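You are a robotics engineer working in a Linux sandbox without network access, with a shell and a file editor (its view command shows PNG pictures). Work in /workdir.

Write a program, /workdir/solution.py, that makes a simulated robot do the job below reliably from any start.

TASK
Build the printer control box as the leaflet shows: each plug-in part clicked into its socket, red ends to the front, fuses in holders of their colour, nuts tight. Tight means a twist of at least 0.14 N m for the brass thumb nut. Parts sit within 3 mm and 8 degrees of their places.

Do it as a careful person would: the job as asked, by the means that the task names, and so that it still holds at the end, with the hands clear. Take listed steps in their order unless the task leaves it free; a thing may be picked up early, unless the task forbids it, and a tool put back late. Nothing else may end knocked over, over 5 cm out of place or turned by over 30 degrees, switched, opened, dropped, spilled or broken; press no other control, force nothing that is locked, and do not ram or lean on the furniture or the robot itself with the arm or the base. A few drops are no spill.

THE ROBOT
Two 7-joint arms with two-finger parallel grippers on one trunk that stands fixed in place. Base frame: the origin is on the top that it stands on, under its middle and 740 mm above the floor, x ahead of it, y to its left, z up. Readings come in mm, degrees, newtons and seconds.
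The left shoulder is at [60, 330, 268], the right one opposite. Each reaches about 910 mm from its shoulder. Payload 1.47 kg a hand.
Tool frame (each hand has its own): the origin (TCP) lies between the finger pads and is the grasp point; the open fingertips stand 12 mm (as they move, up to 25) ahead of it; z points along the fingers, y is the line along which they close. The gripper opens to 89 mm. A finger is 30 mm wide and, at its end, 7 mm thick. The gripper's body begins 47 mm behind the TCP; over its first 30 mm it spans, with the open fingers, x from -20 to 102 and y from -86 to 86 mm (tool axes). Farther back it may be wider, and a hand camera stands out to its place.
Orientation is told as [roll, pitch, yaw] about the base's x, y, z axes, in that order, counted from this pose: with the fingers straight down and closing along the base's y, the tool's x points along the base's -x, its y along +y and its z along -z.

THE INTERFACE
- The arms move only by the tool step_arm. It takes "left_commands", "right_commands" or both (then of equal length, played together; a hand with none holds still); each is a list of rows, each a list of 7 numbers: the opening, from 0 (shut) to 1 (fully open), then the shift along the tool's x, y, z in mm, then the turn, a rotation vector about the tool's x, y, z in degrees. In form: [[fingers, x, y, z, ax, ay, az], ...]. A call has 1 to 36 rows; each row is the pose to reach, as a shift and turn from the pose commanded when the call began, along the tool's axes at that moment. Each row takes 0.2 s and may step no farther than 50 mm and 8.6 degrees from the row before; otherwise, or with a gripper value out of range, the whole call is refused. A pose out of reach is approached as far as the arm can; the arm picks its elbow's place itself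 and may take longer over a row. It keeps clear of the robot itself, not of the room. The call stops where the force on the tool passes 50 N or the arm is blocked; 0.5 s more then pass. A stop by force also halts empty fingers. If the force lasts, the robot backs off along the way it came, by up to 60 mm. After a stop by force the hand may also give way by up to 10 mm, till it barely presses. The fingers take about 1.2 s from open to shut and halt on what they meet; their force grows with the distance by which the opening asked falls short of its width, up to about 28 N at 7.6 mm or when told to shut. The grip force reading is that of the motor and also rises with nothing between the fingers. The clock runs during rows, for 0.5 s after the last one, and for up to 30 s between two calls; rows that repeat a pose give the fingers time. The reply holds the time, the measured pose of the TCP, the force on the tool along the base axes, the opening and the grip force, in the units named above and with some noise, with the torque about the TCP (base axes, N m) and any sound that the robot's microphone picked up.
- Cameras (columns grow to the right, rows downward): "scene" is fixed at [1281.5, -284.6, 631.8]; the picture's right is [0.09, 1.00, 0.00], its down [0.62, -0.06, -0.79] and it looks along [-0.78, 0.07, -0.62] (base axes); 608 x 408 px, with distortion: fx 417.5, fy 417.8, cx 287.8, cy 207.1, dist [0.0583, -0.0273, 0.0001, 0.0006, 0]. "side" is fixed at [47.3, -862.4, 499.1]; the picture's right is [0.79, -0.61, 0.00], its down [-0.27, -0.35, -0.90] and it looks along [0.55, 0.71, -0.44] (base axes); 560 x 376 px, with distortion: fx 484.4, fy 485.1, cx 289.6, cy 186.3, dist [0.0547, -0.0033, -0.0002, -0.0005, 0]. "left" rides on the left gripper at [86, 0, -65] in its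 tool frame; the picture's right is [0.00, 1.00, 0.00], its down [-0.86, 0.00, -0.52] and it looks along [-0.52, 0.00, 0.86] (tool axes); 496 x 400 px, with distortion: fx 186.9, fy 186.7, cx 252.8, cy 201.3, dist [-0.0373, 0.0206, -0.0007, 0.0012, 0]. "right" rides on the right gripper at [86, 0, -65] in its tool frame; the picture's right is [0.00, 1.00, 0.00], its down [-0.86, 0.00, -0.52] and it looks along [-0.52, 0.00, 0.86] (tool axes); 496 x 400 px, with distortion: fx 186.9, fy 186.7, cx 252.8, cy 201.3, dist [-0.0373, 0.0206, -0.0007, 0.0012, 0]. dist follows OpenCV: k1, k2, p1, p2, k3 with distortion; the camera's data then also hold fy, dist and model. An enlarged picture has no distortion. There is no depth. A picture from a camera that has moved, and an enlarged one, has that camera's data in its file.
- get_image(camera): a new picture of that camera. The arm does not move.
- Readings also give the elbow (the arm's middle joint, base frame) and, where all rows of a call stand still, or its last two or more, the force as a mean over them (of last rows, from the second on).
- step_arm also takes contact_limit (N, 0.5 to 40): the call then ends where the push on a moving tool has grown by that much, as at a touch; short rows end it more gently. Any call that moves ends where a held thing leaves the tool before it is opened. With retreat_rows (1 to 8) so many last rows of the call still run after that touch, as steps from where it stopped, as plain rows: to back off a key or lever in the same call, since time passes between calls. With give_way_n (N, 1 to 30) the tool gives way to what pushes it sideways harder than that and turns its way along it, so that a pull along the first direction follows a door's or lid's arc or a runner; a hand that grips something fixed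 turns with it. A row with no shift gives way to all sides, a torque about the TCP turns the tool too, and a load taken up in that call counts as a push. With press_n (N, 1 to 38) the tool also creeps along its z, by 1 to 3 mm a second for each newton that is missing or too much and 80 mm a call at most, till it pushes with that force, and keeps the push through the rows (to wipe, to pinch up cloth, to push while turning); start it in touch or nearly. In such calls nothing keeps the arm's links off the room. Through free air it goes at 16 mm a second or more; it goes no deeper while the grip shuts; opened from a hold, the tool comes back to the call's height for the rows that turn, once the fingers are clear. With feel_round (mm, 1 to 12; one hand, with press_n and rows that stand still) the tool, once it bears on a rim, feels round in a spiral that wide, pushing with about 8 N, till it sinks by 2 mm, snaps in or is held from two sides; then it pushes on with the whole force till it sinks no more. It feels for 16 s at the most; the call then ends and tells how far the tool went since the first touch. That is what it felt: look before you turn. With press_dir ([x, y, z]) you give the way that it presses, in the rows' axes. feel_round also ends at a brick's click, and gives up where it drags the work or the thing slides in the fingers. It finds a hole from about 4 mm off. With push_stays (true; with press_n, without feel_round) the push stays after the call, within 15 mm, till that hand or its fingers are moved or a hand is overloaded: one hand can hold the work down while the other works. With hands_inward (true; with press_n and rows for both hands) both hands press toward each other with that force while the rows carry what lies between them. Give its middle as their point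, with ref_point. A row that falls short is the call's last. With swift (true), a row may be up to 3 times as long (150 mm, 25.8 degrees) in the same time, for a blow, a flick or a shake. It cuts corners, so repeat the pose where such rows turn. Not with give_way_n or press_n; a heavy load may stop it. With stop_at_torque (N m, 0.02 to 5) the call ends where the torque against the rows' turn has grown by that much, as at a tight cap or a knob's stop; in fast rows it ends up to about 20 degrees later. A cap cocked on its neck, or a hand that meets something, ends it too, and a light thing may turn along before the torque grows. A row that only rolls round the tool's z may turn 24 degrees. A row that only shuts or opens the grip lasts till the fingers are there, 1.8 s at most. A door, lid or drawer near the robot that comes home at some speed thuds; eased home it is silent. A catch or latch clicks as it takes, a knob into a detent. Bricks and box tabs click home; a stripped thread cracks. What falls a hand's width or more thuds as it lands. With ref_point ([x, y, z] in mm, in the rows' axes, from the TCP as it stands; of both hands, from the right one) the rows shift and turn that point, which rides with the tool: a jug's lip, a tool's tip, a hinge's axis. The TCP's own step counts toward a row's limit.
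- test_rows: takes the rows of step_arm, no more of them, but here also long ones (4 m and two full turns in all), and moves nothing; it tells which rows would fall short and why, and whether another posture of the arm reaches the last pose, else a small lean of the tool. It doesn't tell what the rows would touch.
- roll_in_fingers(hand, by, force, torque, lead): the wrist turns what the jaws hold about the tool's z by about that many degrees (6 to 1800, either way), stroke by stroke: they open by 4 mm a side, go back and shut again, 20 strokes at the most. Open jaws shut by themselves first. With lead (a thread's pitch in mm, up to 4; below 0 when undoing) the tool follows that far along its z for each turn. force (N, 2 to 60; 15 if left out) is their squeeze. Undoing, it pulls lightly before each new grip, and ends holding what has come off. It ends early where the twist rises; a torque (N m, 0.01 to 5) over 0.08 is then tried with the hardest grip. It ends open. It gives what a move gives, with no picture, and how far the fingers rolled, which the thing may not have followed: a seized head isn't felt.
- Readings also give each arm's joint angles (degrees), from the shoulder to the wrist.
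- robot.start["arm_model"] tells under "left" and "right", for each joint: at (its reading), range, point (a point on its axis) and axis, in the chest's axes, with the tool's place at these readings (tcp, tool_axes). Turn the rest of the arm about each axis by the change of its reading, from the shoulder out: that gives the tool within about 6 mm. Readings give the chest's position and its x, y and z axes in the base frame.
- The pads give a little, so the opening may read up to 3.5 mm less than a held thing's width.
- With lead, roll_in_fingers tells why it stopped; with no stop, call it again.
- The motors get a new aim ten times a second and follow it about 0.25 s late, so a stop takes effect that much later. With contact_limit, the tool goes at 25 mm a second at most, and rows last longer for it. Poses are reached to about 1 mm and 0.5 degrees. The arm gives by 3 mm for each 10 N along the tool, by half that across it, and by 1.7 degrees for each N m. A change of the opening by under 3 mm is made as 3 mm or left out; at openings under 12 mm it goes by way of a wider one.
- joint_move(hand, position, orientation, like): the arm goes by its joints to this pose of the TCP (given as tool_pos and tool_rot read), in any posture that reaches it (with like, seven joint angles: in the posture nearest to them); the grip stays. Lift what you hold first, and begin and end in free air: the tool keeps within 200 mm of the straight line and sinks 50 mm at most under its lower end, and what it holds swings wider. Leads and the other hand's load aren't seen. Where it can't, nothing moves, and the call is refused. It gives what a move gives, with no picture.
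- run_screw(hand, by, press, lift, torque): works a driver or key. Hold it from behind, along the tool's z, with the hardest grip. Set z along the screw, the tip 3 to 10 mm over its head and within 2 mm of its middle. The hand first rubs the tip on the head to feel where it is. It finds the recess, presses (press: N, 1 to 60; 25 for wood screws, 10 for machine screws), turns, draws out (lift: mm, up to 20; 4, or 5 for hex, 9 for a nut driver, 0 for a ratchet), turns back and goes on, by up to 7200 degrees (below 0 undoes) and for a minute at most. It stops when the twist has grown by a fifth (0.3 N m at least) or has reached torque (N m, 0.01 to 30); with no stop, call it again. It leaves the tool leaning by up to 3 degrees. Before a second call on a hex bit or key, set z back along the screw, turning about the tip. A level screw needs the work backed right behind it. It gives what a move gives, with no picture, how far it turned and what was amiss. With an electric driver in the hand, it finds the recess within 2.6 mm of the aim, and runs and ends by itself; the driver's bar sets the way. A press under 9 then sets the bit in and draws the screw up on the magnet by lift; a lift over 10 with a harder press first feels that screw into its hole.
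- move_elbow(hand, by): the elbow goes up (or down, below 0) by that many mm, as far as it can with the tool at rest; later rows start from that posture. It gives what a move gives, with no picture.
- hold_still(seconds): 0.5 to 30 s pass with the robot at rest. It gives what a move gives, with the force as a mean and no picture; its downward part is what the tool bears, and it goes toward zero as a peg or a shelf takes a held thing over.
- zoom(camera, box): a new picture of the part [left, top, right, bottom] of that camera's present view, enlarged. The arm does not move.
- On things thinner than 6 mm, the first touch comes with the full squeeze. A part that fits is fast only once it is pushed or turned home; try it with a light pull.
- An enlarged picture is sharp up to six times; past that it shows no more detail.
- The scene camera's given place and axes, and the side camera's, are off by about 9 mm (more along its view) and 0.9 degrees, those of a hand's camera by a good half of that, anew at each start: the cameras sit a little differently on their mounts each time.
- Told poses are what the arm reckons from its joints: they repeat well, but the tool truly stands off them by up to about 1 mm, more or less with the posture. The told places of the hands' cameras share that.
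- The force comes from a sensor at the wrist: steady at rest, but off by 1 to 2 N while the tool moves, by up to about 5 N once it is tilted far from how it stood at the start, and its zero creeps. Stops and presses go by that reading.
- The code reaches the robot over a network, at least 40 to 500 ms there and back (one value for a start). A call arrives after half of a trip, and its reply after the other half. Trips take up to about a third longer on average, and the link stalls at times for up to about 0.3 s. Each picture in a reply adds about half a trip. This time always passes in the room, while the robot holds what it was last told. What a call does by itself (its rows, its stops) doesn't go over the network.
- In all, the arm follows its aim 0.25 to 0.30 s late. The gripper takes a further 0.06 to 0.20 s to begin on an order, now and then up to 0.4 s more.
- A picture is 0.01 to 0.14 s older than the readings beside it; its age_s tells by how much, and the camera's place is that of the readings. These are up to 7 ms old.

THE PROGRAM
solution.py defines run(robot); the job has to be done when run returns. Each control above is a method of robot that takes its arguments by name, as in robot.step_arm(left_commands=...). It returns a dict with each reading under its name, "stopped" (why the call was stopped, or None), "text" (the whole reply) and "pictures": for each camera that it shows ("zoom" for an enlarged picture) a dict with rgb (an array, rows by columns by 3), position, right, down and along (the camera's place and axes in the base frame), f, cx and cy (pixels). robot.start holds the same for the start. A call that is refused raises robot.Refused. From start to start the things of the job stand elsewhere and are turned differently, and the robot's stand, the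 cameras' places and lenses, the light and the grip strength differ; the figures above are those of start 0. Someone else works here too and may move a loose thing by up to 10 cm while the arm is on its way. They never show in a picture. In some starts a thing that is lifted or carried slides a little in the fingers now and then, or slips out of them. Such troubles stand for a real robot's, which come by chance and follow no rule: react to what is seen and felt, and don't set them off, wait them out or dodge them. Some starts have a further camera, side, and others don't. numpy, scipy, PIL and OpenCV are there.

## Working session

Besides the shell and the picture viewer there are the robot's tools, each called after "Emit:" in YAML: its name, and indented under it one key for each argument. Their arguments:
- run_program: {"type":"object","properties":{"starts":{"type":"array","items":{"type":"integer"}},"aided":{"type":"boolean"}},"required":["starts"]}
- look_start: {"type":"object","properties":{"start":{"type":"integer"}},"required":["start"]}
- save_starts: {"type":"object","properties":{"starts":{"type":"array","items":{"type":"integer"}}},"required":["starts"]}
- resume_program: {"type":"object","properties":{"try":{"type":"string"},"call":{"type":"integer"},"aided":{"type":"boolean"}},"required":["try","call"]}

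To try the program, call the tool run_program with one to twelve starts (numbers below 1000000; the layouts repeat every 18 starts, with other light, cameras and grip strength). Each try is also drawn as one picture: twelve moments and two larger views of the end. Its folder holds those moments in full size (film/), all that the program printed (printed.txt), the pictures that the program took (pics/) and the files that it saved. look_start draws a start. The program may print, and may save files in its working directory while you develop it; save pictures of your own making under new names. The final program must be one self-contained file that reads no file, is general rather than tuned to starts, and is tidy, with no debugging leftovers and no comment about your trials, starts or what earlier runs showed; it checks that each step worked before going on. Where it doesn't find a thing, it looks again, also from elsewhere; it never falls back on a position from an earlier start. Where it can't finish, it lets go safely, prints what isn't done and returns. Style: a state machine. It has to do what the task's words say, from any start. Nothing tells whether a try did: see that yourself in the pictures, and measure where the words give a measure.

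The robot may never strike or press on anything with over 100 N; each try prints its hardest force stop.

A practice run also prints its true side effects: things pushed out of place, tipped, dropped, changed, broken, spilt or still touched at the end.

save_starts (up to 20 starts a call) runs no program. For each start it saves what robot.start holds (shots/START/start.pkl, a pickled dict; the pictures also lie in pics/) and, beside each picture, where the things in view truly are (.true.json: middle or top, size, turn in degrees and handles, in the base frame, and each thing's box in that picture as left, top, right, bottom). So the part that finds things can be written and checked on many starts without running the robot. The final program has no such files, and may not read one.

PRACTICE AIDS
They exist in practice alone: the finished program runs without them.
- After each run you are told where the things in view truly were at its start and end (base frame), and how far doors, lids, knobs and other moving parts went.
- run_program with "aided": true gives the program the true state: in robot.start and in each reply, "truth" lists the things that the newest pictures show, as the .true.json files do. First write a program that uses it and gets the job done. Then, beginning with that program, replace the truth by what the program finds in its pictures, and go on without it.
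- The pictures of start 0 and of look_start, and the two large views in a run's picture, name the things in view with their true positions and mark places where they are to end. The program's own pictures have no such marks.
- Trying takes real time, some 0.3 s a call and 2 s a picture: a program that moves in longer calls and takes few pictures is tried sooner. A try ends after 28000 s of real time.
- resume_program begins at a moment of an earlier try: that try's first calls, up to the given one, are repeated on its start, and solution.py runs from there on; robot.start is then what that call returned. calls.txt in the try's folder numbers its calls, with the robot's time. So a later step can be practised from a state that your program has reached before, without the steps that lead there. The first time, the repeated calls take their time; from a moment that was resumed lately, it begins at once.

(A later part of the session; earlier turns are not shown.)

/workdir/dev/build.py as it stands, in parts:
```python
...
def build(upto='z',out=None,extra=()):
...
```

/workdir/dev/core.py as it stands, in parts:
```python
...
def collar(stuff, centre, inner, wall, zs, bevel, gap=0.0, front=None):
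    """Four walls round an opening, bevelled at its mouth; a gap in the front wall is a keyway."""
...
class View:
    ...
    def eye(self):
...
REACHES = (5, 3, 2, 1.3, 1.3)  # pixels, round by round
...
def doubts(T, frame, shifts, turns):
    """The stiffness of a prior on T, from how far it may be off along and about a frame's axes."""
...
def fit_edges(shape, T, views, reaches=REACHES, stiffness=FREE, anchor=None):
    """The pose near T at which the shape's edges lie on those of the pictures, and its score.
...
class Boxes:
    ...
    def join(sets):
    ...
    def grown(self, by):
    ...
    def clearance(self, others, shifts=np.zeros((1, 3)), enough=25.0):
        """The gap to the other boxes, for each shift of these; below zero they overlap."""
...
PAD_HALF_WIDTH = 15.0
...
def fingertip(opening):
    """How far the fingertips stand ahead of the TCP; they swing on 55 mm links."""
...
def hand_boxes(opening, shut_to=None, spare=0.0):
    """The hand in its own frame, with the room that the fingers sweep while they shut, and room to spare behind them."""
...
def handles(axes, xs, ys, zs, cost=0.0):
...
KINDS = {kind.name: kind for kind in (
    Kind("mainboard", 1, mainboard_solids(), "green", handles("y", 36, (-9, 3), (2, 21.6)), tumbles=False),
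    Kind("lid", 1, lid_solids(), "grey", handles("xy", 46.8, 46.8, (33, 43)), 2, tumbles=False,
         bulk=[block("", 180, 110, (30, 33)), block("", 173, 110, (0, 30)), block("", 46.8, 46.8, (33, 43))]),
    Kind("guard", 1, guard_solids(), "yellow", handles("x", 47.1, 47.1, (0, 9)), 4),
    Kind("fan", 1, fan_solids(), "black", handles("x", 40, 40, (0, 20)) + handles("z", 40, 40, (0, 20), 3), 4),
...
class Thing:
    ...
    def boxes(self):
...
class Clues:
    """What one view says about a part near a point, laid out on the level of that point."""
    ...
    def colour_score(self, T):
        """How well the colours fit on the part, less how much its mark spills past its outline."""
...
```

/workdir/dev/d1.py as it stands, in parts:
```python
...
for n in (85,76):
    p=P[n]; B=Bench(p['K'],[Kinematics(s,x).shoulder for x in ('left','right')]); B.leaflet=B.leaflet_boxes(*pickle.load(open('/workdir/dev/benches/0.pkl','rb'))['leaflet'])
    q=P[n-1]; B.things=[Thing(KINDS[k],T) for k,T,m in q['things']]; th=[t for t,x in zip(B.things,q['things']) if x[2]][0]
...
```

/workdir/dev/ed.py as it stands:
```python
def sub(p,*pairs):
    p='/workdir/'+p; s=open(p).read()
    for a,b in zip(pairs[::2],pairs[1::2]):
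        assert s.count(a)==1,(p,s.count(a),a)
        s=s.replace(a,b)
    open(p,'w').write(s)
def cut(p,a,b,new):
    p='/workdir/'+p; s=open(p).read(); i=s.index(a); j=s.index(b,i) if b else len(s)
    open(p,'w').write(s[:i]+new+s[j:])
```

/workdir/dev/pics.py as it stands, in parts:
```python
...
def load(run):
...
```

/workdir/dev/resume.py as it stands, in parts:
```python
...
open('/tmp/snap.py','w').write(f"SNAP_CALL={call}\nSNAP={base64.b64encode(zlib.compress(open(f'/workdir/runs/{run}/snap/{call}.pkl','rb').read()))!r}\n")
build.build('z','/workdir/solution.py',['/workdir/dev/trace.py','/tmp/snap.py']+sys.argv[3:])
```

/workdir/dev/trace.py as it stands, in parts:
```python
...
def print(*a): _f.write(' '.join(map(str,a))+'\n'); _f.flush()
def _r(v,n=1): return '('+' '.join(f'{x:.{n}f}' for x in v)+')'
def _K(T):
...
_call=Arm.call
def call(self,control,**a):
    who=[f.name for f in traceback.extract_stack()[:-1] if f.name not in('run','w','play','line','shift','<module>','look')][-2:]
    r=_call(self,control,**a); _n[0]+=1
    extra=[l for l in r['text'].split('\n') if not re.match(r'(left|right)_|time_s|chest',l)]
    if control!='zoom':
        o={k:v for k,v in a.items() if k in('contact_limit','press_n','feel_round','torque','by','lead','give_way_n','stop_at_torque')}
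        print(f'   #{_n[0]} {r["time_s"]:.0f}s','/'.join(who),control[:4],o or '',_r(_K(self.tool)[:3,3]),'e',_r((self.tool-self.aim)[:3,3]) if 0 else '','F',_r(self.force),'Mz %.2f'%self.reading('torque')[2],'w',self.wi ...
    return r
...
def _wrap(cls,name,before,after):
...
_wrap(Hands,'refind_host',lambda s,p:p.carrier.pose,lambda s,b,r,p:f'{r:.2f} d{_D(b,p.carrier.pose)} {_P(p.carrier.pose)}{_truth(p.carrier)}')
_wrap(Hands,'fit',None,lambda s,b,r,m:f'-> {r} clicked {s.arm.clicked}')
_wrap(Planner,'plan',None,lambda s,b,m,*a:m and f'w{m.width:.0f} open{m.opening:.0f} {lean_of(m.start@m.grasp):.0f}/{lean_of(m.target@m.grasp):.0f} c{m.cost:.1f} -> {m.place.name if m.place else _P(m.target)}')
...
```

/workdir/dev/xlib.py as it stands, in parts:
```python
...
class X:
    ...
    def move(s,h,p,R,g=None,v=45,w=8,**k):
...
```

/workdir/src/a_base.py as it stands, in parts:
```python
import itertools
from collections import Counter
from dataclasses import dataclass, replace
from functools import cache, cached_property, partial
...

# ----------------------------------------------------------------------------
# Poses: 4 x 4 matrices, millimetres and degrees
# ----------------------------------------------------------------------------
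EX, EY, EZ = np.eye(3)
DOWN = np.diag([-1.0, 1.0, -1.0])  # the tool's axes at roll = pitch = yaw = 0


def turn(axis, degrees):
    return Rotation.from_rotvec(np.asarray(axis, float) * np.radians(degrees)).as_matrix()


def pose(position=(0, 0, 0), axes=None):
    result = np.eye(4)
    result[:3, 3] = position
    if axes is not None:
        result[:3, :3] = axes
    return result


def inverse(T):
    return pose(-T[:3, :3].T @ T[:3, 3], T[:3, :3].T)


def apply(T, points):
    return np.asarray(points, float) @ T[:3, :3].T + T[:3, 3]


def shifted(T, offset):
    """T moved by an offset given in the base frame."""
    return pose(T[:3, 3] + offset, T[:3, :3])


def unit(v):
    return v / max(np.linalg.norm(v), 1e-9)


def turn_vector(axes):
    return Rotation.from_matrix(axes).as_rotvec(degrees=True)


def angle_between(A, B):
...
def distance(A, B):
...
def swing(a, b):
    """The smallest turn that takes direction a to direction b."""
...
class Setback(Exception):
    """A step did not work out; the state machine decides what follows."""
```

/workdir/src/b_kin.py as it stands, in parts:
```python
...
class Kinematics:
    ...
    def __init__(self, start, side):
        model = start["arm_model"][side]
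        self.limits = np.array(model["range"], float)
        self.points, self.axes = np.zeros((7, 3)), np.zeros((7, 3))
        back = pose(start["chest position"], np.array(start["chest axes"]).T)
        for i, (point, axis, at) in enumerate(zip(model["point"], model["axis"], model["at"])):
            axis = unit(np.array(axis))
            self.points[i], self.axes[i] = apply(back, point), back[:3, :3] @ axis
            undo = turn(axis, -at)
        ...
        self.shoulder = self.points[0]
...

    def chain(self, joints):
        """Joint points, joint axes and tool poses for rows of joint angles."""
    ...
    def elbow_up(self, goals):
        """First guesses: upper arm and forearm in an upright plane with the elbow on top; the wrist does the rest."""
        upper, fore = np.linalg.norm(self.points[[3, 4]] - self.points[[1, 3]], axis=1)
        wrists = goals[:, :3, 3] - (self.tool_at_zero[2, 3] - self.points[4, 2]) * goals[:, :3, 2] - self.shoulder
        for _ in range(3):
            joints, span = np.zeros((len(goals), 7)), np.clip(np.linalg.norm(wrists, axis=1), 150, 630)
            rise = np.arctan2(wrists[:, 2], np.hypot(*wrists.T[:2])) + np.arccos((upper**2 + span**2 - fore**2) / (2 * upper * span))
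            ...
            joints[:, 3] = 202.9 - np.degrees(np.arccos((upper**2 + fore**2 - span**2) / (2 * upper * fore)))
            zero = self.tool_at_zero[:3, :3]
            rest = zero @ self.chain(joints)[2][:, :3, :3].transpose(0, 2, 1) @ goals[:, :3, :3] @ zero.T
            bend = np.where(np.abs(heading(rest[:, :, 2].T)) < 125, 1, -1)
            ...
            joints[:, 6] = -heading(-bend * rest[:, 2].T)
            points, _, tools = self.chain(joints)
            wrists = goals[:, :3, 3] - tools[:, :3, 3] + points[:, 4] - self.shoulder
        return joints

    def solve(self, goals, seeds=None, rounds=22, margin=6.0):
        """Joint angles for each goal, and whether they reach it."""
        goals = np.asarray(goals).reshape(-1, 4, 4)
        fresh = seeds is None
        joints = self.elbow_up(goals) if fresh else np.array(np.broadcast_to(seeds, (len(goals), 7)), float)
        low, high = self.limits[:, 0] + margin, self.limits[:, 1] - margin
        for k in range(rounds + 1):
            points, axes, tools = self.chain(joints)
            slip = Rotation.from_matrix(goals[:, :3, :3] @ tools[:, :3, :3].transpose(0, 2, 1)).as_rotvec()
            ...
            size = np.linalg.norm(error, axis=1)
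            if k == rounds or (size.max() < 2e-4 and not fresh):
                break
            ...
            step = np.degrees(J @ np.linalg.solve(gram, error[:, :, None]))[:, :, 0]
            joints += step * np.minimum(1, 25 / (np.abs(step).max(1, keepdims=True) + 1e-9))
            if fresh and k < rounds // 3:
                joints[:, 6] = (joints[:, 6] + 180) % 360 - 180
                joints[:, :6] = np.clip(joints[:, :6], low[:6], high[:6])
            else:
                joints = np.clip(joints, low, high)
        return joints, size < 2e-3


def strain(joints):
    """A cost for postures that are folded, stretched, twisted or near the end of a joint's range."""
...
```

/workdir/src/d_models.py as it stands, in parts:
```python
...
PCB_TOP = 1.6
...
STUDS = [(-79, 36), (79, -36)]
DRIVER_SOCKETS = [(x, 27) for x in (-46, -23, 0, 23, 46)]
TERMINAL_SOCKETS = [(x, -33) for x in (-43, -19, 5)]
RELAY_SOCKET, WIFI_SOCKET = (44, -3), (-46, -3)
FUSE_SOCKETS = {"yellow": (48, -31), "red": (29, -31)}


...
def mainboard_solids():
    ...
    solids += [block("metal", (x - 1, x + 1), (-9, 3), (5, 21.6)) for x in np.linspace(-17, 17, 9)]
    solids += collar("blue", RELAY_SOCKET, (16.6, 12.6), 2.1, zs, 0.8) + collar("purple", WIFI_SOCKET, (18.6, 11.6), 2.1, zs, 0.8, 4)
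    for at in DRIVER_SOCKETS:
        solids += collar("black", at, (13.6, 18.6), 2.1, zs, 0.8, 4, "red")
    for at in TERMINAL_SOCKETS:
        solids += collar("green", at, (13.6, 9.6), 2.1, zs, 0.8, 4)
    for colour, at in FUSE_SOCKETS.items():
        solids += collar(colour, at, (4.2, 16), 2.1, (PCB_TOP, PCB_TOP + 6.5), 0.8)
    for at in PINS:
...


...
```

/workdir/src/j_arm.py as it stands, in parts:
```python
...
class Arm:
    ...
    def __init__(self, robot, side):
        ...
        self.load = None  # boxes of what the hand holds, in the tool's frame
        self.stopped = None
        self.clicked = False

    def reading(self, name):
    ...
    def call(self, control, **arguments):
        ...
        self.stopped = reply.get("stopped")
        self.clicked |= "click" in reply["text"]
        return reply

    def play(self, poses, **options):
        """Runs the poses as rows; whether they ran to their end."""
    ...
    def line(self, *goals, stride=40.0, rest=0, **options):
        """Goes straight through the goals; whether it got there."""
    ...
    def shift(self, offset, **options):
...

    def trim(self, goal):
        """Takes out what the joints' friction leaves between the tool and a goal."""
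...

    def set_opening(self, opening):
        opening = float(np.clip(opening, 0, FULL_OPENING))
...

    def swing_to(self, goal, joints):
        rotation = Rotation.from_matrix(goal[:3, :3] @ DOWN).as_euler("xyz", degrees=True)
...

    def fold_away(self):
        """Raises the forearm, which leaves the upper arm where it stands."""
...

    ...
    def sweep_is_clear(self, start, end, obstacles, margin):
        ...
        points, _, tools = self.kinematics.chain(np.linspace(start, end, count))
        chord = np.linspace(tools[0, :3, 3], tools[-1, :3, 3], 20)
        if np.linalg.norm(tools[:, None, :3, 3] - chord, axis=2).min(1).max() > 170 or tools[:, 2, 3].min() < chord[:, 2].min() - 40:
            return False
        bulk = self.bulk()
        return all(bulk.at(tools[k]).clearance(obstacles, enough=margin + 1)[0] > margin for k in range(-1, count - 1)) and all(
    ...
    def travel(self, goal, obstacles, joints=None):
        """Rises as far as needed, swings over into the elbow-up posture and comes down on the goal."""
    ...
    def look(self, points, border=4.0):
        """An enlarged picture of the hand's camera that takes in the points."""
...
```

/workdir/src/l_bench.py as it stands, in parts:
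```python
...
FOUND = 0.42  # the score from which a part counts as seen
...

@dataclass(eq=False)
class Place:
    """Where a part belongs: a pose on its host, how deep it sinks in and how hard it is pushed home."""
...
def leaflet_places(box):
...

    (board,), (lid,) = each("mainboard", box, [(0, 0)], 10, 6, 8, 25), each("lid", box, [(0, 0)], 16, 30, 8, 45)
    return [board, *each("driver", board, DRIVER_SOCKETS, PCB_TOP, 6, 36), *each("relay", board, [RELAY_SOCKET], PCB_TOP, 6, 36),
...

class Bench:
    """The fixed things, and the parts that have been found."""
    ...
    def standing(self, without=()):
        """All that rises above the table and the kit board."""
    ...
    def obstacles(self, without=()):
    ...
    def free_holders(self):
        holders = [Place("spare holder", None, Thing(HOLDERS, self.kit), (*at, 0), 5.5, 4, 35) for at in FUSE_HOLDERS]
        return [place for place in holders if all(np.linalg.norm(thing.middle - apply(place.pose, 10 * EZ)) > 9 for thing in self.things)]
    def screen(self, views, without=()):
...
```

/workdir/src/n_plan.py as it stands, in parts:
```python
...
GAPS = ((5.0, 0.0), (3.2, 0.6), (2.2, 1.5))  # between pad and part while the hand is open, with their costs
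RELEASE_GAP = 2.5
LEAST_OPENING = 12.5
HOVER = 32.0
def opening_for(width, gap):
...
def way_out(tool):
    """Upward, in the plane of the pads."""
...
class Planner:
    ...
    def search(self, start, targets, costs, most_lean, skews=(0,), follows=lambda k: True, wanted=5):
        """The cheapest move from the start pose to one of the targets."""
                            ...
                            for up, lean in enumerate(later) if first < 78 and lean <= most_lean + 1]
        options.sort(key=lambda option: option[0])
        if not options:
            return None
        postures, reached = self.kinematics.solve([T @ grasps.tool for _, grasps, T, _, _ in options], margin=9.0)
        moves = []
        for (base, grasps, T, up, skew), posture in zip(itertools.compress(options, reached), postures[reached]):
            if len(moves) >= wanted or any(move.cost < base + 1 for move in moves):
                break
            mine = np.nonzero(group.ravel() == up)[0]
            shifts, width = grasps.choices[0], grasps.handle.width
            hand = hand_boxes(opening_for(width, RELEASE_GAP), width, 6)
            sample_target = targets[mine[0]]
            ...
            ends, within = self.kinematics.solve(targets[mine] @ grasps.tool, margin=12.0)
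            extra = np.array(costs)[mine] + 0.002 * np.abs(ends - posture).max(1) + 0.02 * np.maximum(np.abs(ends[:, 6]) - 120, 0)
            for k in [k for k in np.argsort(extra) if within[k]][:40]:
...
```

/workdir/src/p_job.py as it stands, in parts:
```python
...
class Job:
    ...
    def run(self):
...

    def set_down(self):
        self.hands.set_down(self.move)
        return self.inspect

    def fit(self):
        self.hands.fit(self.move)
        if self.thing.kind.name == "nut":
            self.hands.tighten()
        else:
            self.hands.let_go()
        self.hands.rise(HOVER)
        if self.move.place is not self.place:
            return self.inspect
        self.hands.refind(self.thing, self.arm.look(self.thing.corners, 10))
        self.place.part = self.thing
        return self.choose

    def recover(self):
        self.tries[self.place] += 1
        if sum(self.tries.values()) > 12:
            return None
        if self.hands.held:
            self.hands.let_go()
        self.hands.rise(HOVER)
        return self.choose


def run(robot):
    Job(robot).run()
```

```bash
cd /workdir && PYTHONPATH=dev python3 - <<'EOF'
from ed import *
sub('src/b_kin.py',
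"        for _ in range(3):\n            joints, span","        zero, senses = self.tool_at_zero[:3, :3], np.sign(self.axes.sum(1))\n        for _ in range(3):\n            joints, span",
"            zero = self.tool_at_zero[:3, :3]\n","",
"zero @ self.chain(joints)[2]","zero @ self.chain(joints * senses)[2]",
"            points, _, tools = self.chain(joints)\n","            points, _, tools = self.chain(joints * senses)\n",
"- self.shoulder\n        return joints\n","- self.shoulder\n        return joints * senses\n",
"rounds=22","rounds=9",
'''        self.limits = np.array(model["range"], float)
''','''        self.limits = np.array(model["range"], float)
        self.limits[3, 1] -= 6  # folded any further, the forearm meets the arm's own column
''',
'''        fresh = seeds is None
        joints = self.elbow_up(goals) if fresh else np.array(np.broadcast_to(seeds, (len(goals), 7)), float)
        low, high = self.limits[:, 0] + margin, self.limits[:, 1] - margin
''','''        low, high = self.limits[:, 0] + margin, self.limits[:, 1] - margin
        joints = np.clip(self.elbow_up(goals) if seeds is None else np.broadcast_to(seeds, (len(goals), 7)), low, high)
''',
"(size.max() < 2e-4 and not fresh)","size.max() < 2e-4",
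'''            joints += step * np.minimum(1, 25 / (np.abs(step).max(1, keepdims=True) + 1e-9))
            if fresh and k < rounds // 3:
                joints[:, 6] = (joints[:, 6] + 180) % 360 - 180
                joints[:, :6] = np.clip(joints[:, :6], low[:6], high[:6])
            else:
                joints = np.clip(joints, low, high)
''','''            joints = np.clip(joints + step * np.minimum(1, 25 / (np.abs(step).max(1, keepdims=True) + 1e-9)), low, high)
''')
sub('src/n_plan.py',
'''        options.sort(key=lambda option: option[0])
        if not options:
            return None
        postures, reached = self.kinematics.solve([T @ grasps.tool for _, grasps, T, _, _ in options], margin=9.0)
        moves = []
        for (base, grasps, T, up, skew), posture in zip(itertools.compress(options, reached), postures[reached]):
''','''        if not options:
            return None
        postures, reached = self.kinematics.solve([T @ grasps.tool for _, grasps, T, _, _ in options], margin=9.0)
        bases, moves = strain(postures) + [option[0] for option in options], []
        for index in [index for index in np.argsort(bases) if reached[index]]:
            (_, grasps, T, up, skew), base, posture = options[index], bases[index], postures[index]
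''',
"+ 0.02 * np.maximum(np.abs(ends[:, 6]) - 120, 0)","+ strain(ends)")
sub('src/l_bench.py',"16, 30, 8, 45)","16, 30, 8, 60)","5.5, 4, 35)","5.5, 4, 60)")
EOF
cd dev && OMP_NUM_THREADS=1 timeout 570 python3 p1.py | cut -c1-700
```

```text
L0: driver[w22:27/25c11 w13:15/75c10 w13:0/0c1] driver[w13:20/75c9 w13:0/0c1] driver[w13:19/75c10 w13:0/0c1] driver[w13:2/5c3 w13:20/70c9 w13:0/0c1] relay[w22:41/40c8 w15:25/65c6 w19:0/0c1] terminal[w15:29/30c5 w15:20/70c7 w15:0/0c1] terminal[w15:11/10c3 w15:20/70c7 w12:0/0c3] yellow fuse[w6:12/10c14] moves 34 cpu 10
L1: driver[w22:36/35c9 w13:20/70c8 w13:0/0c1] driver[w21:5/0c6 w13:40/50c8 w13:0/0c1] driver[w13:34/30c10 w13:35/55c8 w13:0/0c1] driver[w13:25/30c6 w13:20/70c8 w13:0/0c1] wifi[w25:29/30c8 w16:20/70c13 w13:15/75c9 w16:0/0c2] terminal[w15:12/15c3 w15:25/65c9 w15:0/0c2] terminal[w15:17/75c10 w12:5/5c4] yellow fuse[w6:11/10c14] red fuse[w19:1/0c5 w19:75/15c13 w6:0/0c3] moves 38 cpu 16
L2: driver[w13:4/0c2 w13:15/75c9 w13:0/0c2] driver[w13:20/75c13 w13:0/0c2] driver[NONE1s K[-377.    8.    3.] r828 t65] relay[w22:40/40c12 w19:25/65c8 w19:0/0c1] terminal[w21:21/20c5 w15:25/65c10 w12:10/10c8] yellow fuse[w19:9/10c4 w6:10/10c14] grommet[NONE1s K[384. -38.  -3.] r109 t66] moves 32 cpu 11
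L3: driver[w13:1/5c7 w13:50/40c8 w13:0/0c1] driver[w13:11/15c4 w13:20/70c10 w13:0/0c1] driver[w13:34/60c12 w13:0/0c1] driver[NONE1s K[-380.  -16.   -3.] r174 t104] relay[w22:31/30c8 w15:20/70c8 w19:0/0c1] wifi[w13:50/50c12 w16:0/0c2] terminal[w15:28/65c10 w12:0/0c3] yellow fuse[w6:11/10c14] red fuse[w19:1/0c6 w19:75/15c12 w6:0/0c3] moves 33 cpu 11
L4: driver[w22:30/30c6 w13:50/40c7 w13:0/0c1] driver[w13:26/30c8 w13:15/75c10 w13:0/0c1] driver[w13:19/75c11 w13:0/0c1] driver[w13:34/60c14 w13:0/0c1] terminal[w21:40/35c15 w15:30/60c8 w12:0/0c2] yellow fuse[w6:11/10c14] moves 32 cpu 8
L6: driver[w22:31/30c6 w13:15/75c8 w13:0/0c1] driver[w13:44/50c9 w13:0/0c2] driver[w13:18/75c10 w13:0/0c1] driver[w13:16/20c5 w13:40/50c9 w13:0/0c2] driver[w22:19/20c4 w13:50/40c8 w13:0/0c2] relay[w19:24/20c3 w19:30/60c6 w19:0/0c1] wifi[w16:60/40c12 w16:0/0c2] terminal[w15:29/30c5 w15:20/70c9 w12:10/10c8] yellow fuse[w19:1/0c4 w19:75/15c13 w6:10/10c14] moves 38 cpu 11
L7: driver[w22:11/10c4 w13:15/75c10 w13:0/0c2] driver[w22:6/5c3 w13:15/75c10 w13:0/0c2] driver[w21:48/0c10 w13:15/75c14 w13:0/0c2] driver[NONE1s K[-386.  -40.   -3.] r106 t105] terminal[w15:3/0c3 w15:20/70c10 w15:0/0c2] terminal[w21:31/30c7 w15:20/70c10 w12:10/10c8] yellow fuse[w6:10/10c14] red fuse[w19:14/15c9 w19:75/15c13 w6:0/0c3] moves 36 cpu 14
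L8: driver[w13:16/20c6 w13:40/50c7 w13:0/0c1] driver[w22:6/5c4 w13:50/40c9 w13:0/0c1] driver[w13:19/75c10 w13:0/0c2] relay[w19:27/30c8 w19:30/60c6 w19:0/0c1] terminal[w15:44/40c17 w15:15/75c10 w12:5/5c4] yellow fuse[w6:9/10c16] moves 35 cpu 8
L9: driver[w13:1/5c7 w13:20/70c9 w13:0/0c1] driver[w13:19/75c12 w13:0/0c1] driver[w13:32/60c13 w13:0/0c1] driver[w13:38/55c11 w13:0/0c1] driver[w22:47/45c11 w13:20/70c10 w13:0/0c1] relay[w19:35/30c5 w19:20/70c9 w19:0/0c1] terminal[w15:34/35c8 w15:20/70c9 w15:0/0c2] terminal[w15:27/65c9 w12:5/5c4] yellow fuse[w6:10/10c14] lid[w47:50/50c9] moves 35 cpu 10
L10: driver[w13:19/75c9 w13:0/0c1] driver[w13:26/30c6 w13:20/70c9 w13:0/0c1] driver[w13:9/5c3 w13:15/75c8 w13:0/0c1] relay[w22:40/40c6 w19:25/65c7 w19:0/0c1] yellow fuse[w6:11/10c14] red fuse[w19:4/5c14 w19:75/15c14 w6:0/0c3] lid[w47:50/50c9] guard[w47:50/50c11 w47:0/0c2] moves 35 cpu 12
L11: driver[w13:34/60c15 w13:0/0c1] driver[w13:35/60c12 w13:0/0c1] driver[w13:69/25c14 w13:0/0c2] driver[w22:24/25c5 w13:20/70c9 w13:0/0c1] relay[w19:30/30c6 w19:25/65c6 w19:0/0c1] terminal[w15:17/75c15 w15:0/0c2] terminal[NONE0s K[-391.  -60.   -4.] r105 t90] yellow fuse[w6:10/10c14] grommet[w12:1/0c2 w12:25/65c6 w12:0/0c1] moves 32 cpu 8
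L12: driver[w21:11/15c8 w13:15/75c9 w13:0/0c1] driver[w22:4/0c5 w13:15/75c9 w13:0/0c2] driver[w22:47/50c15 w13:50/40c7 w13:0/0c2] wifi[w13:42/45c13 w13:30/60c7 w16:0/0c2] terminal[w21:14/15c4 w15:20/70c7 w12:5/5c4] yellow fuse[NONE13s K[185. -90.   3.] r274 t90] moves 34 cpu 23
L13: driver[w13:16/20c4 w13:15/75c11 w13:0/0c1] driver[w22:21/20c4 w13:15/75c14 w13:0/0c2] driver[w13:24/70c9 w13:0/0c2] driver[w13:19/75c10 w13:0/0c2] driver[w22:6/5c3 w13:15/75c10 w13:0/0c2] relay[w19:37/35c6 w19:15/75c8 w19:0/0c1] terminal[w21:26/25c5 w15:15/75c11 w15:0/0c1] terminal[w15:19/75c13 w12:10/10c8] terminal[w15:2/0c1 w15:15/75c8 w12:10/10c8] yellow fuse[w6:10/10c16] moves 37 cpu 9
L14: driver[w13:22/25c6 w13:15/75c10 w13:0/0c1] driver[w13:34/60c15 w13:0/0c1] driver[w13:20/75c10 w13:0/0c1] driver[w13:45/50c13 w13:0/0c1] terminal[w15:18/20c3 w15:20/70c7 w12:0/0c2] yellow fuse[w6:10/10c14] red fuse[NONE2s K[157. -67.   3.] r593 t92] grommet[w24:4/0c2 w24:25/65c9 w12:0/0c1] moves 32 cpu 8
L15: driver[w13:34/60c14 w13:0/0c1] driver[w13:20/75c11 w13:0/0c1] driver[w21:49/55c14 w13:50/40c7 w13:0/0c1] driver[w13:20/75c11 w13:0/0c1] relay[w19:13/10c2 w19:25/65c10 w19:0/0c1] terminal[w15:17/20c3 w15:20/70c9 w12:0/0c2] yellow fuse[w6:10/10c14] guard[w47:41/10c3 w47:20/70c9 w47:0/0c2] moves 33 cpu 7
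L16: driver[w22:25/25c4 w13:20/70c9 w13:0/0c1] driver[w22:4/0c5 w13:25/65c13 w13:0/0c1] driver[w22:30/30c7 w13:20/70c9 w13:0/0c1] driver[w13:29/65c14 w13:0/0c1] relay[w19:30/25c4 w19:20/70c7 w19:0/0c1] terminal[w15:1/0c2 w15:20/70c7 w15:0/0c1] terminal[NONE0s K[-382.  -56.   -5.] r121 t91] terminal[w12:6/0c6 w12:20/70c8 w12:0/0c1] yellow fuse[w6:10/10c14] red fuse[w19:2/0c11 w19:75/15c13 w6:0/0c3] moves 36 cpu 14
L17: driver[w15:16/0c5 w13:15/75c8 w13:0/0c1] driver[w21:36/40c9 w13:15/75c8 w13:0/0c2] wifi[w16:41/40c9 w16:0/0c2] terminal[w15:2/0c3 w15:15/75c11 w12:0/0c3] terminal[w15:4/0c1 w15:20/70c7 w12:10/10c8] yellow fuse[w6:10/10c17] red fuse[w19:9/10c10 w19:75/15c14 w6:0/0c4] guard[w47:44/50c10 w47:0/0c2] moves 37 cpu 11
```

```bash
cd /workdir && PYTHONPATH=dev python3 - <<'EOF'
from ed import *
sub('src/j_arm.py',
'''        self.clicked |= "click" in reply["text"]
''','''        self.clicked |= bool(re.search("heard:.*(snap|click)", reply["text"]))
''',
'''        self.stopped = None
''','''        self.idle_force = np.zeros(3)  # what the wrist read when it last touched nothing
        self.stopped = None
''')
sub('src/a_base.py','import itertools\n','import itertools\nimport re\n')
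cut('src/j_arm.py','    def trim(','    def set_opening','''    def approach(self, goal, way, heights, touch=3.5):
        """Closes in on a goal, leg by leg, taking out what the joints' friction leaves; how far short of it the tool ends."""
        self.idle_force, bias = self.force, np.zeros(3)
        for height in heights:
            wanted = shifted(goal, height * way)
            if not self.line(shifted(wanted, bias), stride=np.clip(distance(wanted, self.aim) / 6, 1, 4), contact_limit=touch):
                break
            bias += 0.6 * (wanted[:3, 3] - self.tool[:3, 3])
        return (self.tool[:3, 3] - goal[:3, 3]) @ way

    def press(self, force, slides=None):
        """Pushes down with a force, either sliding along a path or giving way to all sides."""
        options = {"press_n": float(np.clip(force + self.idle_force[2], 1, 38)), "press_dir": (-self.aim[2, :3]).tolist()}
        if slides is None:
            self.play([self.aim] * 6, give_way_n=1.5, **options)
        else:
            self.play([shifted(self.aim, slide) for slide in slides], **options)

''')
cut('src/j_arm.py','    def swing_to(','    def fold_away','''    def swing_to(self, goal, joints, halvings=3):
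        """Turns the joints evenly into a posture, in pieces along which the tool keeps near a straight line."""
        postures = np.linspace(self.joints, joints, 9)
        tools = self.kinematics.chain(postures)[2]
        bulge = tools[:, :3, 3] - np.linspace(tools[0, :3, 3], tools[-1, :3, 3], 9)
        if not halvings or (np.abs(bulge).max() < 100 and bulge[:, 2].min() > -35):
            rotation = Rotation.from_matrix(goal[:3, :3] @ DOWN).as_euler("xyz", degrees=True)
            try:
                self.call("joint_move", hand=self.side, position=goal[:3, 3].tolist(), orientation=rotation.tolist(), like=joints.tolist())
            except Setback:
                if not halvings:
                    raise
            else:
                self.aim = self.tool if self.stopped or distance(self.tool, goal) > 4 else goal
                if self.aim is not goal:
                    raise Setback(f"the arm did not get there: {self.stopped}")
                return
        self.swing_to(tools[4], postures[4], halvings - 1)
        self.swing_to(goal, joints, halvings - 1)

''')
sub('src/j_arm.py','''        chord = np.linspace(tools[0, :3, 3], tools[-1, :3, 3], 20)
        if np.linalg.norm(tools[:, None, :3, 3] - chord, axis=2).min(1).max() > 170 or tools[:, 2, 3].min() < chord[:, 2].min() - 40:
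            return False
''','')
sub('src/n_plan.py','RELEASE_GAP = 2.5','RELEASE_GAP = 2.0',"hand = hand_boxes(opening_for(width, RELEASE_GAP), width, 6)","hand = hand_boxes(width + 2 * RELEASE_GAP, width, 6)")
cut('src/l_bench.py','@dataclass(eq=False)\nclass Place','class Bench','''@dataclass(frozen=True)
class Joint:
    """How a part goes into its seat; the heights are those of the part over the seat."""

    mouth: float  # where it meets the rim
    inside: float  # below this it has found the opening
    snaps: bool = True  # whether it has to be pushed home
    most_lean: float = 10.0  # of the tool


PLUG = Joint(6.0, 3.0)
HOLDER = Joint(5.5, 2.5, False, 60)


@dataclass(eq=False)
class Place:
    """Where a part belongs: a pose on its host."""

    name: str
    kind: Kind
    host: object  # the box, or the place of the part that carries this one
    offset: tuple
    joint: Joint
    part: Thing = None

    @property
    def carrier(self):
        return self.host.part if isinstance(self.host, Place) else self.host

    @property
    def pose(self):
        return self.carrier.pose @ pose(self.offset)


def leaflet_places(box):
    """All places, in the leaflet's order."""
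    def each(name, host, spots, z, joint):
        return [Place(name + f" {k + 1}" * (len(spots) > 1), KINDS[name], host, (*spot, z), joint) for k, spot in enumerate(spots)]

    board, = each("mainboard", box, [(0, 0)], 10, Joint(6, 2, False, 25))
    lid, = each("lid", box, [(0, 0)], 16, Joint(30, 3, False, 60))
    plugs = [place for name, spots in SOCKETS.items() for place in each(name, board, spots, PCB_TOP, PLUG)]
    return [board, *plugs, *each("grommet", box, NOTCHES, 24, Joint(22, 12)), lid, *each("nut", box, STUDS, 49, Joint(12, 13, False, 1)),
            *each("fan", lid, [(0, 0)], 33, Joint(10, 6)), *each("guard", lid, [(0, 0)], 45.6, Joint(7.4, 4.5))]


''')
sub('src/l_bench.py',"(*at, 0), 5.5, 4, 60)","(*at, 0), HOLDER)")
sub('src/d_models.py','''DRIVER_SOCKETS = [(x, 27) for x in (-46, -23, 0, 23, 46)]
TERMINAL_SOCKETS = [(x, -33) for x in (-43, -19, 5)]
RELAY_SOCKET, WIFI_SOCKET = (44, -3), (-46, -3)
FUSE_SOCKETS = {"yellow": (48, -31), "red": (29, -31)}
''','''NOTCHES = [(-88.5, -12), (88.5, 12)]
SOCKETS = {"driver": [(x, 27) for x in (-46, -23, 0, 23, 46)], "relay": [(44, -3)], "wifi": [(-46, -3)],
           "terminal": [(x, -33) for x in (-43, -19, 5)], "yellow fuse": [(48, -31)], "red fuse": [(29, -31)]}
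''','''    solids += collar("blue", RELAY_SOCKET, (16.6, 12.6), 2.1, zs, 0.8) + collar("purple", WIFI_SOCKET, (18.6, 11.6), 2.1, zs, 0.8, 4)
    for at in DRIVER_SOCKETS:''','''    solids += collar("blue", *SOCKETS["relay"], (16.6, 12.6), 2.1, zs, 0.8)
    solids += collar("purple", *SOCKETS["wifi"], (18.6, 11.6), 2.1, zs, 0.8, 4)
    for at in SOCKETS["driver"]:''',"in TERMINAL_SOCKETS","in SOCKETS[\"terminal\"]",
'''    for colour, at in FUSE_SOCKETS.items():
        solids += collar(colour, at, ''','''    for colour in ("yellow", "red"):
        solids += collar(colour, *SOCKETS[f"{colour} fuse"], ''')
open('src/o_hands.py','w').write('''# ----------------------------------------------------------------------------
# Handling: taking a part, setting it down, fitting it and pushing it home
# ----------------------------------------------------------------------------
WORLD = np.eye(4)
SPIRAL = np.array([angle / 360 * turn(EZ, angle) @ EX for angle in 170 * np.sqrt(np.arange(65))])


class Hands:
    def __init__(self, arm, bench):
        self.arm, self.bench = arm, bench
        self.held = None  # the part between the fingers
        self.grasp = None  # the tool in its frame
        self.width = 0.0

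    def rise(self, by=HOVER):
        self.arm.shift(by * way_out(self.arm.aim), stride=10)

    def refind(self, thing, view):
        """Moves a part to where one more view shows it; its score there."""
        self.bench.screen([view], [thing])
        prior = doubts(thing.pose, WORLD, (3, 3, 0.3), (1, 1, 3))
        found, score = fit_edges(thing.kind.shape, thing.pose, [view], (8,) + REACHES, prior, thing.pose)
        score += 0.5 * Clues(view, self.bench.ground, thing.kind, thing.middle, 0).colour_score(found)
        if score > FOUND:
            thing.pose = found
        return score

    def take(self, thing, move):
        arm, turned, out = self.arm, inverse(thing.pose) @ move.start, way_out(move.start @ move.grasp)
        arm.set_opening(move.opening)
        arm.travel(shifted(move.start @ move.grasp, HOVER * out), self.bench.obstacles())
        if self.refind(thing, arm.look(thing.corners, 10)) < FOUND:
            raise Setback("the part is no longer where it was")
        tool = thing.pose @ turned @ move.grasp
        top = np.max((thing.corners - apply(tool, fingertip(move.opening) * EZ)) @ out) + PAD_HALF_WIDTH * abs(tool[2, 0])
        short = arm.approach(tool, out, (np.clip(top + 2, 7, HOVER - 4), 3, 0))
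        if short > 3:
            raise Setback(f"the fingers met something {short:.0f} mm above their grasp")
        if arm.stopped:
            arm.shift(0.7 * out)
        arm.set_opening(0)
        self.held, self.width = thing, move.width
        self.grasp = move.grasp @ pose(apply(inverse(tool), arm.tool[:3, 3]) * (1, 0, 1))
        if not self.holds():
            self.let_go()
            raise Setback("the fingers did not shut on the part as planned")
        arm.shift(6 * out, stride=3)
        self.rise()
        self.study_hold()

    def holds(self):
        return -3.5 < self.arm.width - self.width < 1.8

    def study_hold(self):
        """Measures how the part sits in the fingers."""
        arm, thing = self.arm, self.held
        thing.pose = expected = arm.tool @ inverse(self.grasp)
        view = arm.look(thing.corners, 6)
        if not self.holds():
            raise Setback("the part has slipped")
        prior = doubts(expected, arm.tool, (3, 2, 0.3), (0.3, 8, 0.3))
        thing.pose, thing.score = fit_edges(thing.kind.shape, expected, [view], (12, 8, 8) + REACHES, prior, expected)
        self.grasp = inverse(thing.pose) @ arm.tool
        arm.load = thing.kind.boxes.at(inverse(self.grasp))

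    def carry(self, target, height):
        self.arm.travel(shifted(target @ self.grasp, height * EZ), self.bench.obstacles([self.held]))
        self.study_hold()

    def let_go(self):
        """Opens the fingers as far as there is room, up to 5 mm a side."""
        arm, others = self.arm, self.bench.standing([self.held])
        self.held.pose = arm.tool @ inverse(self.grasp)
        gaps = [gap for gap in (5, 4, 3) if hand_boxes(arm.width + 2 * gap).at(arm.tool).clearance(others)[0] > 1]
        arm.set_opening(opening_for(arm.width, max(gaps, default=RELEASE_GAP)))
        self.held = arm.load = None

    def set_down(self, target):
        self.carry(target, 25)
        short = self.arm.approach(target @ self.grasp, EZ, (3, -4), 2.5)
        if short > 4:
            raise Setback(f"the part met something {short:.0f} mm above the board")
        self.let_go()
        self.rise()

    def refind_host(self, place):
        host = place.carrier
        view = self.arm.look(host.corners if place.host is not self.bench.box else np.vstack([host.corners, self.held.corners]), 4)
        others = [thing.boxes.grown(0.5) for thing in self.bench.things if thing is not host]
        view.screens = Boxes.join([view.hand.grown(1), *others] + [self.bench.box.boxes] * (host is not self.bench.box))
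        prior = doubts(host.pose, WORLD, (2, 2, 0.4), (0.1, 0.1, 1))
        found, score = fit_edges(host.kind.shape, host.pose, [view], REACHES, prior, host.pose)
        if score > 0.3:
            host.pose = found
        return score

    def insert(self, move):
        """Lowers the held part into a place; where it meets the rim, it slides round in a spiral until it sinks in."""
        arm, place, joint = self.arm, move.place, move.place.joint
        seat = inverse(place.pose) @ move.target
        self.carry(move.target, joint.mouth + 12)
        self.refind_host(place)
        goal = place.pose @ seat @ self.grasp
        arm.clicked = False
        height = rim = arm.approach(goal, EZ, (joint.mouth + 6, joint.mouth + 2, joint.mouth - 3, -4))
        step = 0
        while height > joint.inside:
            if step == len(SPIRAL) - 1:
                arm.press(1)
                self.rise(joint.mouth + 12)
                raise Setback(f"the part stays {height:.0f} mm above its seat")
            arm.press(4, SPIRAL[step + 1:step + 5] - SPIRAL[step])
            height, step = arm.tool[2, 3] - goal[2, 3], step + 4
            if height < rim - 2:
                rim, step = height, 0
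        for force in (10, 20) if joint.snaps else (5,):
            if not arm.clicked:
                arm.press(force)
        arm.press(1)
        return arm.tool[:3, 3] - goal[:3, 3]

    def push_home(self, thing):
        """Pushes on the part's top with shut fingers until it clicks."""
        arm, handle = self.arm, thing.kind.handles[0]
        top = apply(thing.pose, (*(handle.low + handle.high)[:2] / 2, handle.high[2]))
        tool = pose(top + fingertip(0) * EZ, swing(arm.aim[:3, 2], -EZ) @ arm.aim[:3, :3])
        arm.set_opening(0)
        short = arm.approach(tool, EZ, (10, 3, -4))
        if abs(short) > 3.5:
            raise Setback("the fingertips did not meet the part's top where it should be")
        for force in (22, 30, 38):
            if not arm.clicked:
                arm.press(force)
        arm.press(1)
        thing.pose = shifted(thing.pose, (arm.tool[2, 3] - tool[2, 3]) * EZ)
        self.rise(20)

    def tighten(self):
        arm = self.arm
        for _ in range(6):
            reply = arm.call("roll_in_fingers", hand=arm.side, by=1800, force=20, torque=0.25, lead=0.8)
            if "twist" in reply["text"]:
                break
        arm.aim, arm.opening = arm.tool, arm.width
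        self.held.pose = arm.tool @ inverse(self.grasp)
        self.held = arm.load = None


''')
cut('src/p_job.py','    def set_down(self)','def run(robot)','''    def set_down(self):
        self.hands.set_down(self.move.target)
        return self.inspect

    def fit(self):
        self.hands.insert(self.move)
        if self.thing.kind.name == "nut":
            self.hands.tighten()
        else:
            self.hands.let_go()
        self.hands.rise()
        if self.move.place is not self.place:
            return self.inspect
        if self.place.joint.snaps and not self.arm.clicked:
            self.hands.push_home(self.thing)
        self.arm.set_opening(40)
        self.hands.refind(self.thing, self.arm.look(self.thing.corners, 10))
        self.place.part = self.thing
        return self.choose

    def recover(self):
        self.tries[self.place] += 1
        if sum(self.tries.values()) > 12:
            return None
        if self.hands.held and self.hands.holds():
            self.hands.set_down(self.move.start)
        elif self.hands.held:
            self.hands.let_go()
        self.hands.rise()
        return self.choose


''')
sub('dev/trace.py',"_wrap(Hands,'fit',None,lambda s,b,r,m:f'-> {r} clicked {s.arm.clicked}')","_wrap(Hands,'insert',None,lambda s,b,r,m:f'-> tool frame {_r(r@s.arm.tool[:3,:3]*(1,1,-1))} clicked {s.arm.clicked}')",
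"r'(left|right)_|time_s|chest'","r'(left|right)[_ ]|time_s|chest|stops so far'",
"""_r(_K(self.tool)[:3,3]),'e',_r((self.tool-self.aim)[:3,3]) if 0 else '','F',_r(self.force),'Mz %.2f'%self.reading('torque')[2],'w',self.width,' | '.join(extra)[:300])""",
"""_r(_K(self.tool)[:3,3]),'F'+_r(self.force),f'w{self.width}',re.sub(r'stopped in row (\\d+) \\(\\w+ hand\\): the force on the tool changed by[^|]*',r'TOUCH\\1',' | '.join(extra))[:400])""",
"o or ''","' '.join(f'{k[0]}{v:.3g}' for k,v in o.items())",
"    r=_call(self,control,**a); _n[0]+=1\n","    try: r=_call(self,control,**a)\n    except Setback as e: print('   REFUSED',e,self.joints,np.round(a.get('like',0))); raise\n    _n[0]+=1\n")
EOF
grep -c . runs/012_start0/calls.txt; sed -n 247,250p runs/012_start0/calls.txt; python3 dev/build.py dev/trace.py; python3 -m pyflakes solution.py 2>&1 | head -5
```

```text
295
247 418.4 s step_arm
248 418.9 s zoom
249 421.9 s step_arm
250 423.5 s step_arm
python3.13: No module named pyflakes
```

```bash
cd /workdir && cat > dev/subset.py <<'EOF'
# usage: subset.py layout=name,name ...  -> builds solution.py doing only these places
import sys,pickle,glob; sys.path.insert(0,'/workdir/dev'); import build
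plan={}
for a in sys.argv[1:]:
    l,names=a.split('='); K=pickle.load(open(f'/workdir/dev/benches/{l}.pkl','rb'))['K']; plan[(float(K[0,3]),float(K[1,3]))]=names.split(',')
open('/tmp/subset.py','w').write(f'''
def experiment(job):
    plan={plan!r}
    def survey():
        names=plan[min(plan,key=lambda k:np.linalg.norm(job.bench.kit[:2,3]-k))]
        job.bench.places=[p for p in job.bench.places if p.name.replace(' ','') in names or p.kind.name.replace(' ','') in names]
        del job.survey
        return job.survey()
    job.survey=survey; job.run()
''')
build.build('z','/workdir/solution.py',['/workdir/dev/trace.py','/tmp/subset.py'])
EOF
python3 dev/subset.py 0=mainboard,driver1,driver2,relay 4=mainboard,wifi,terminal1,terminal2 1=mainboard,yellowfuse,redfuse 8=grommet,lid,nut1 15=lid,fan,guard 9=lid,nut,fan 13=mainboard,yellowfuse,grommet
```

```text
(no output)
```

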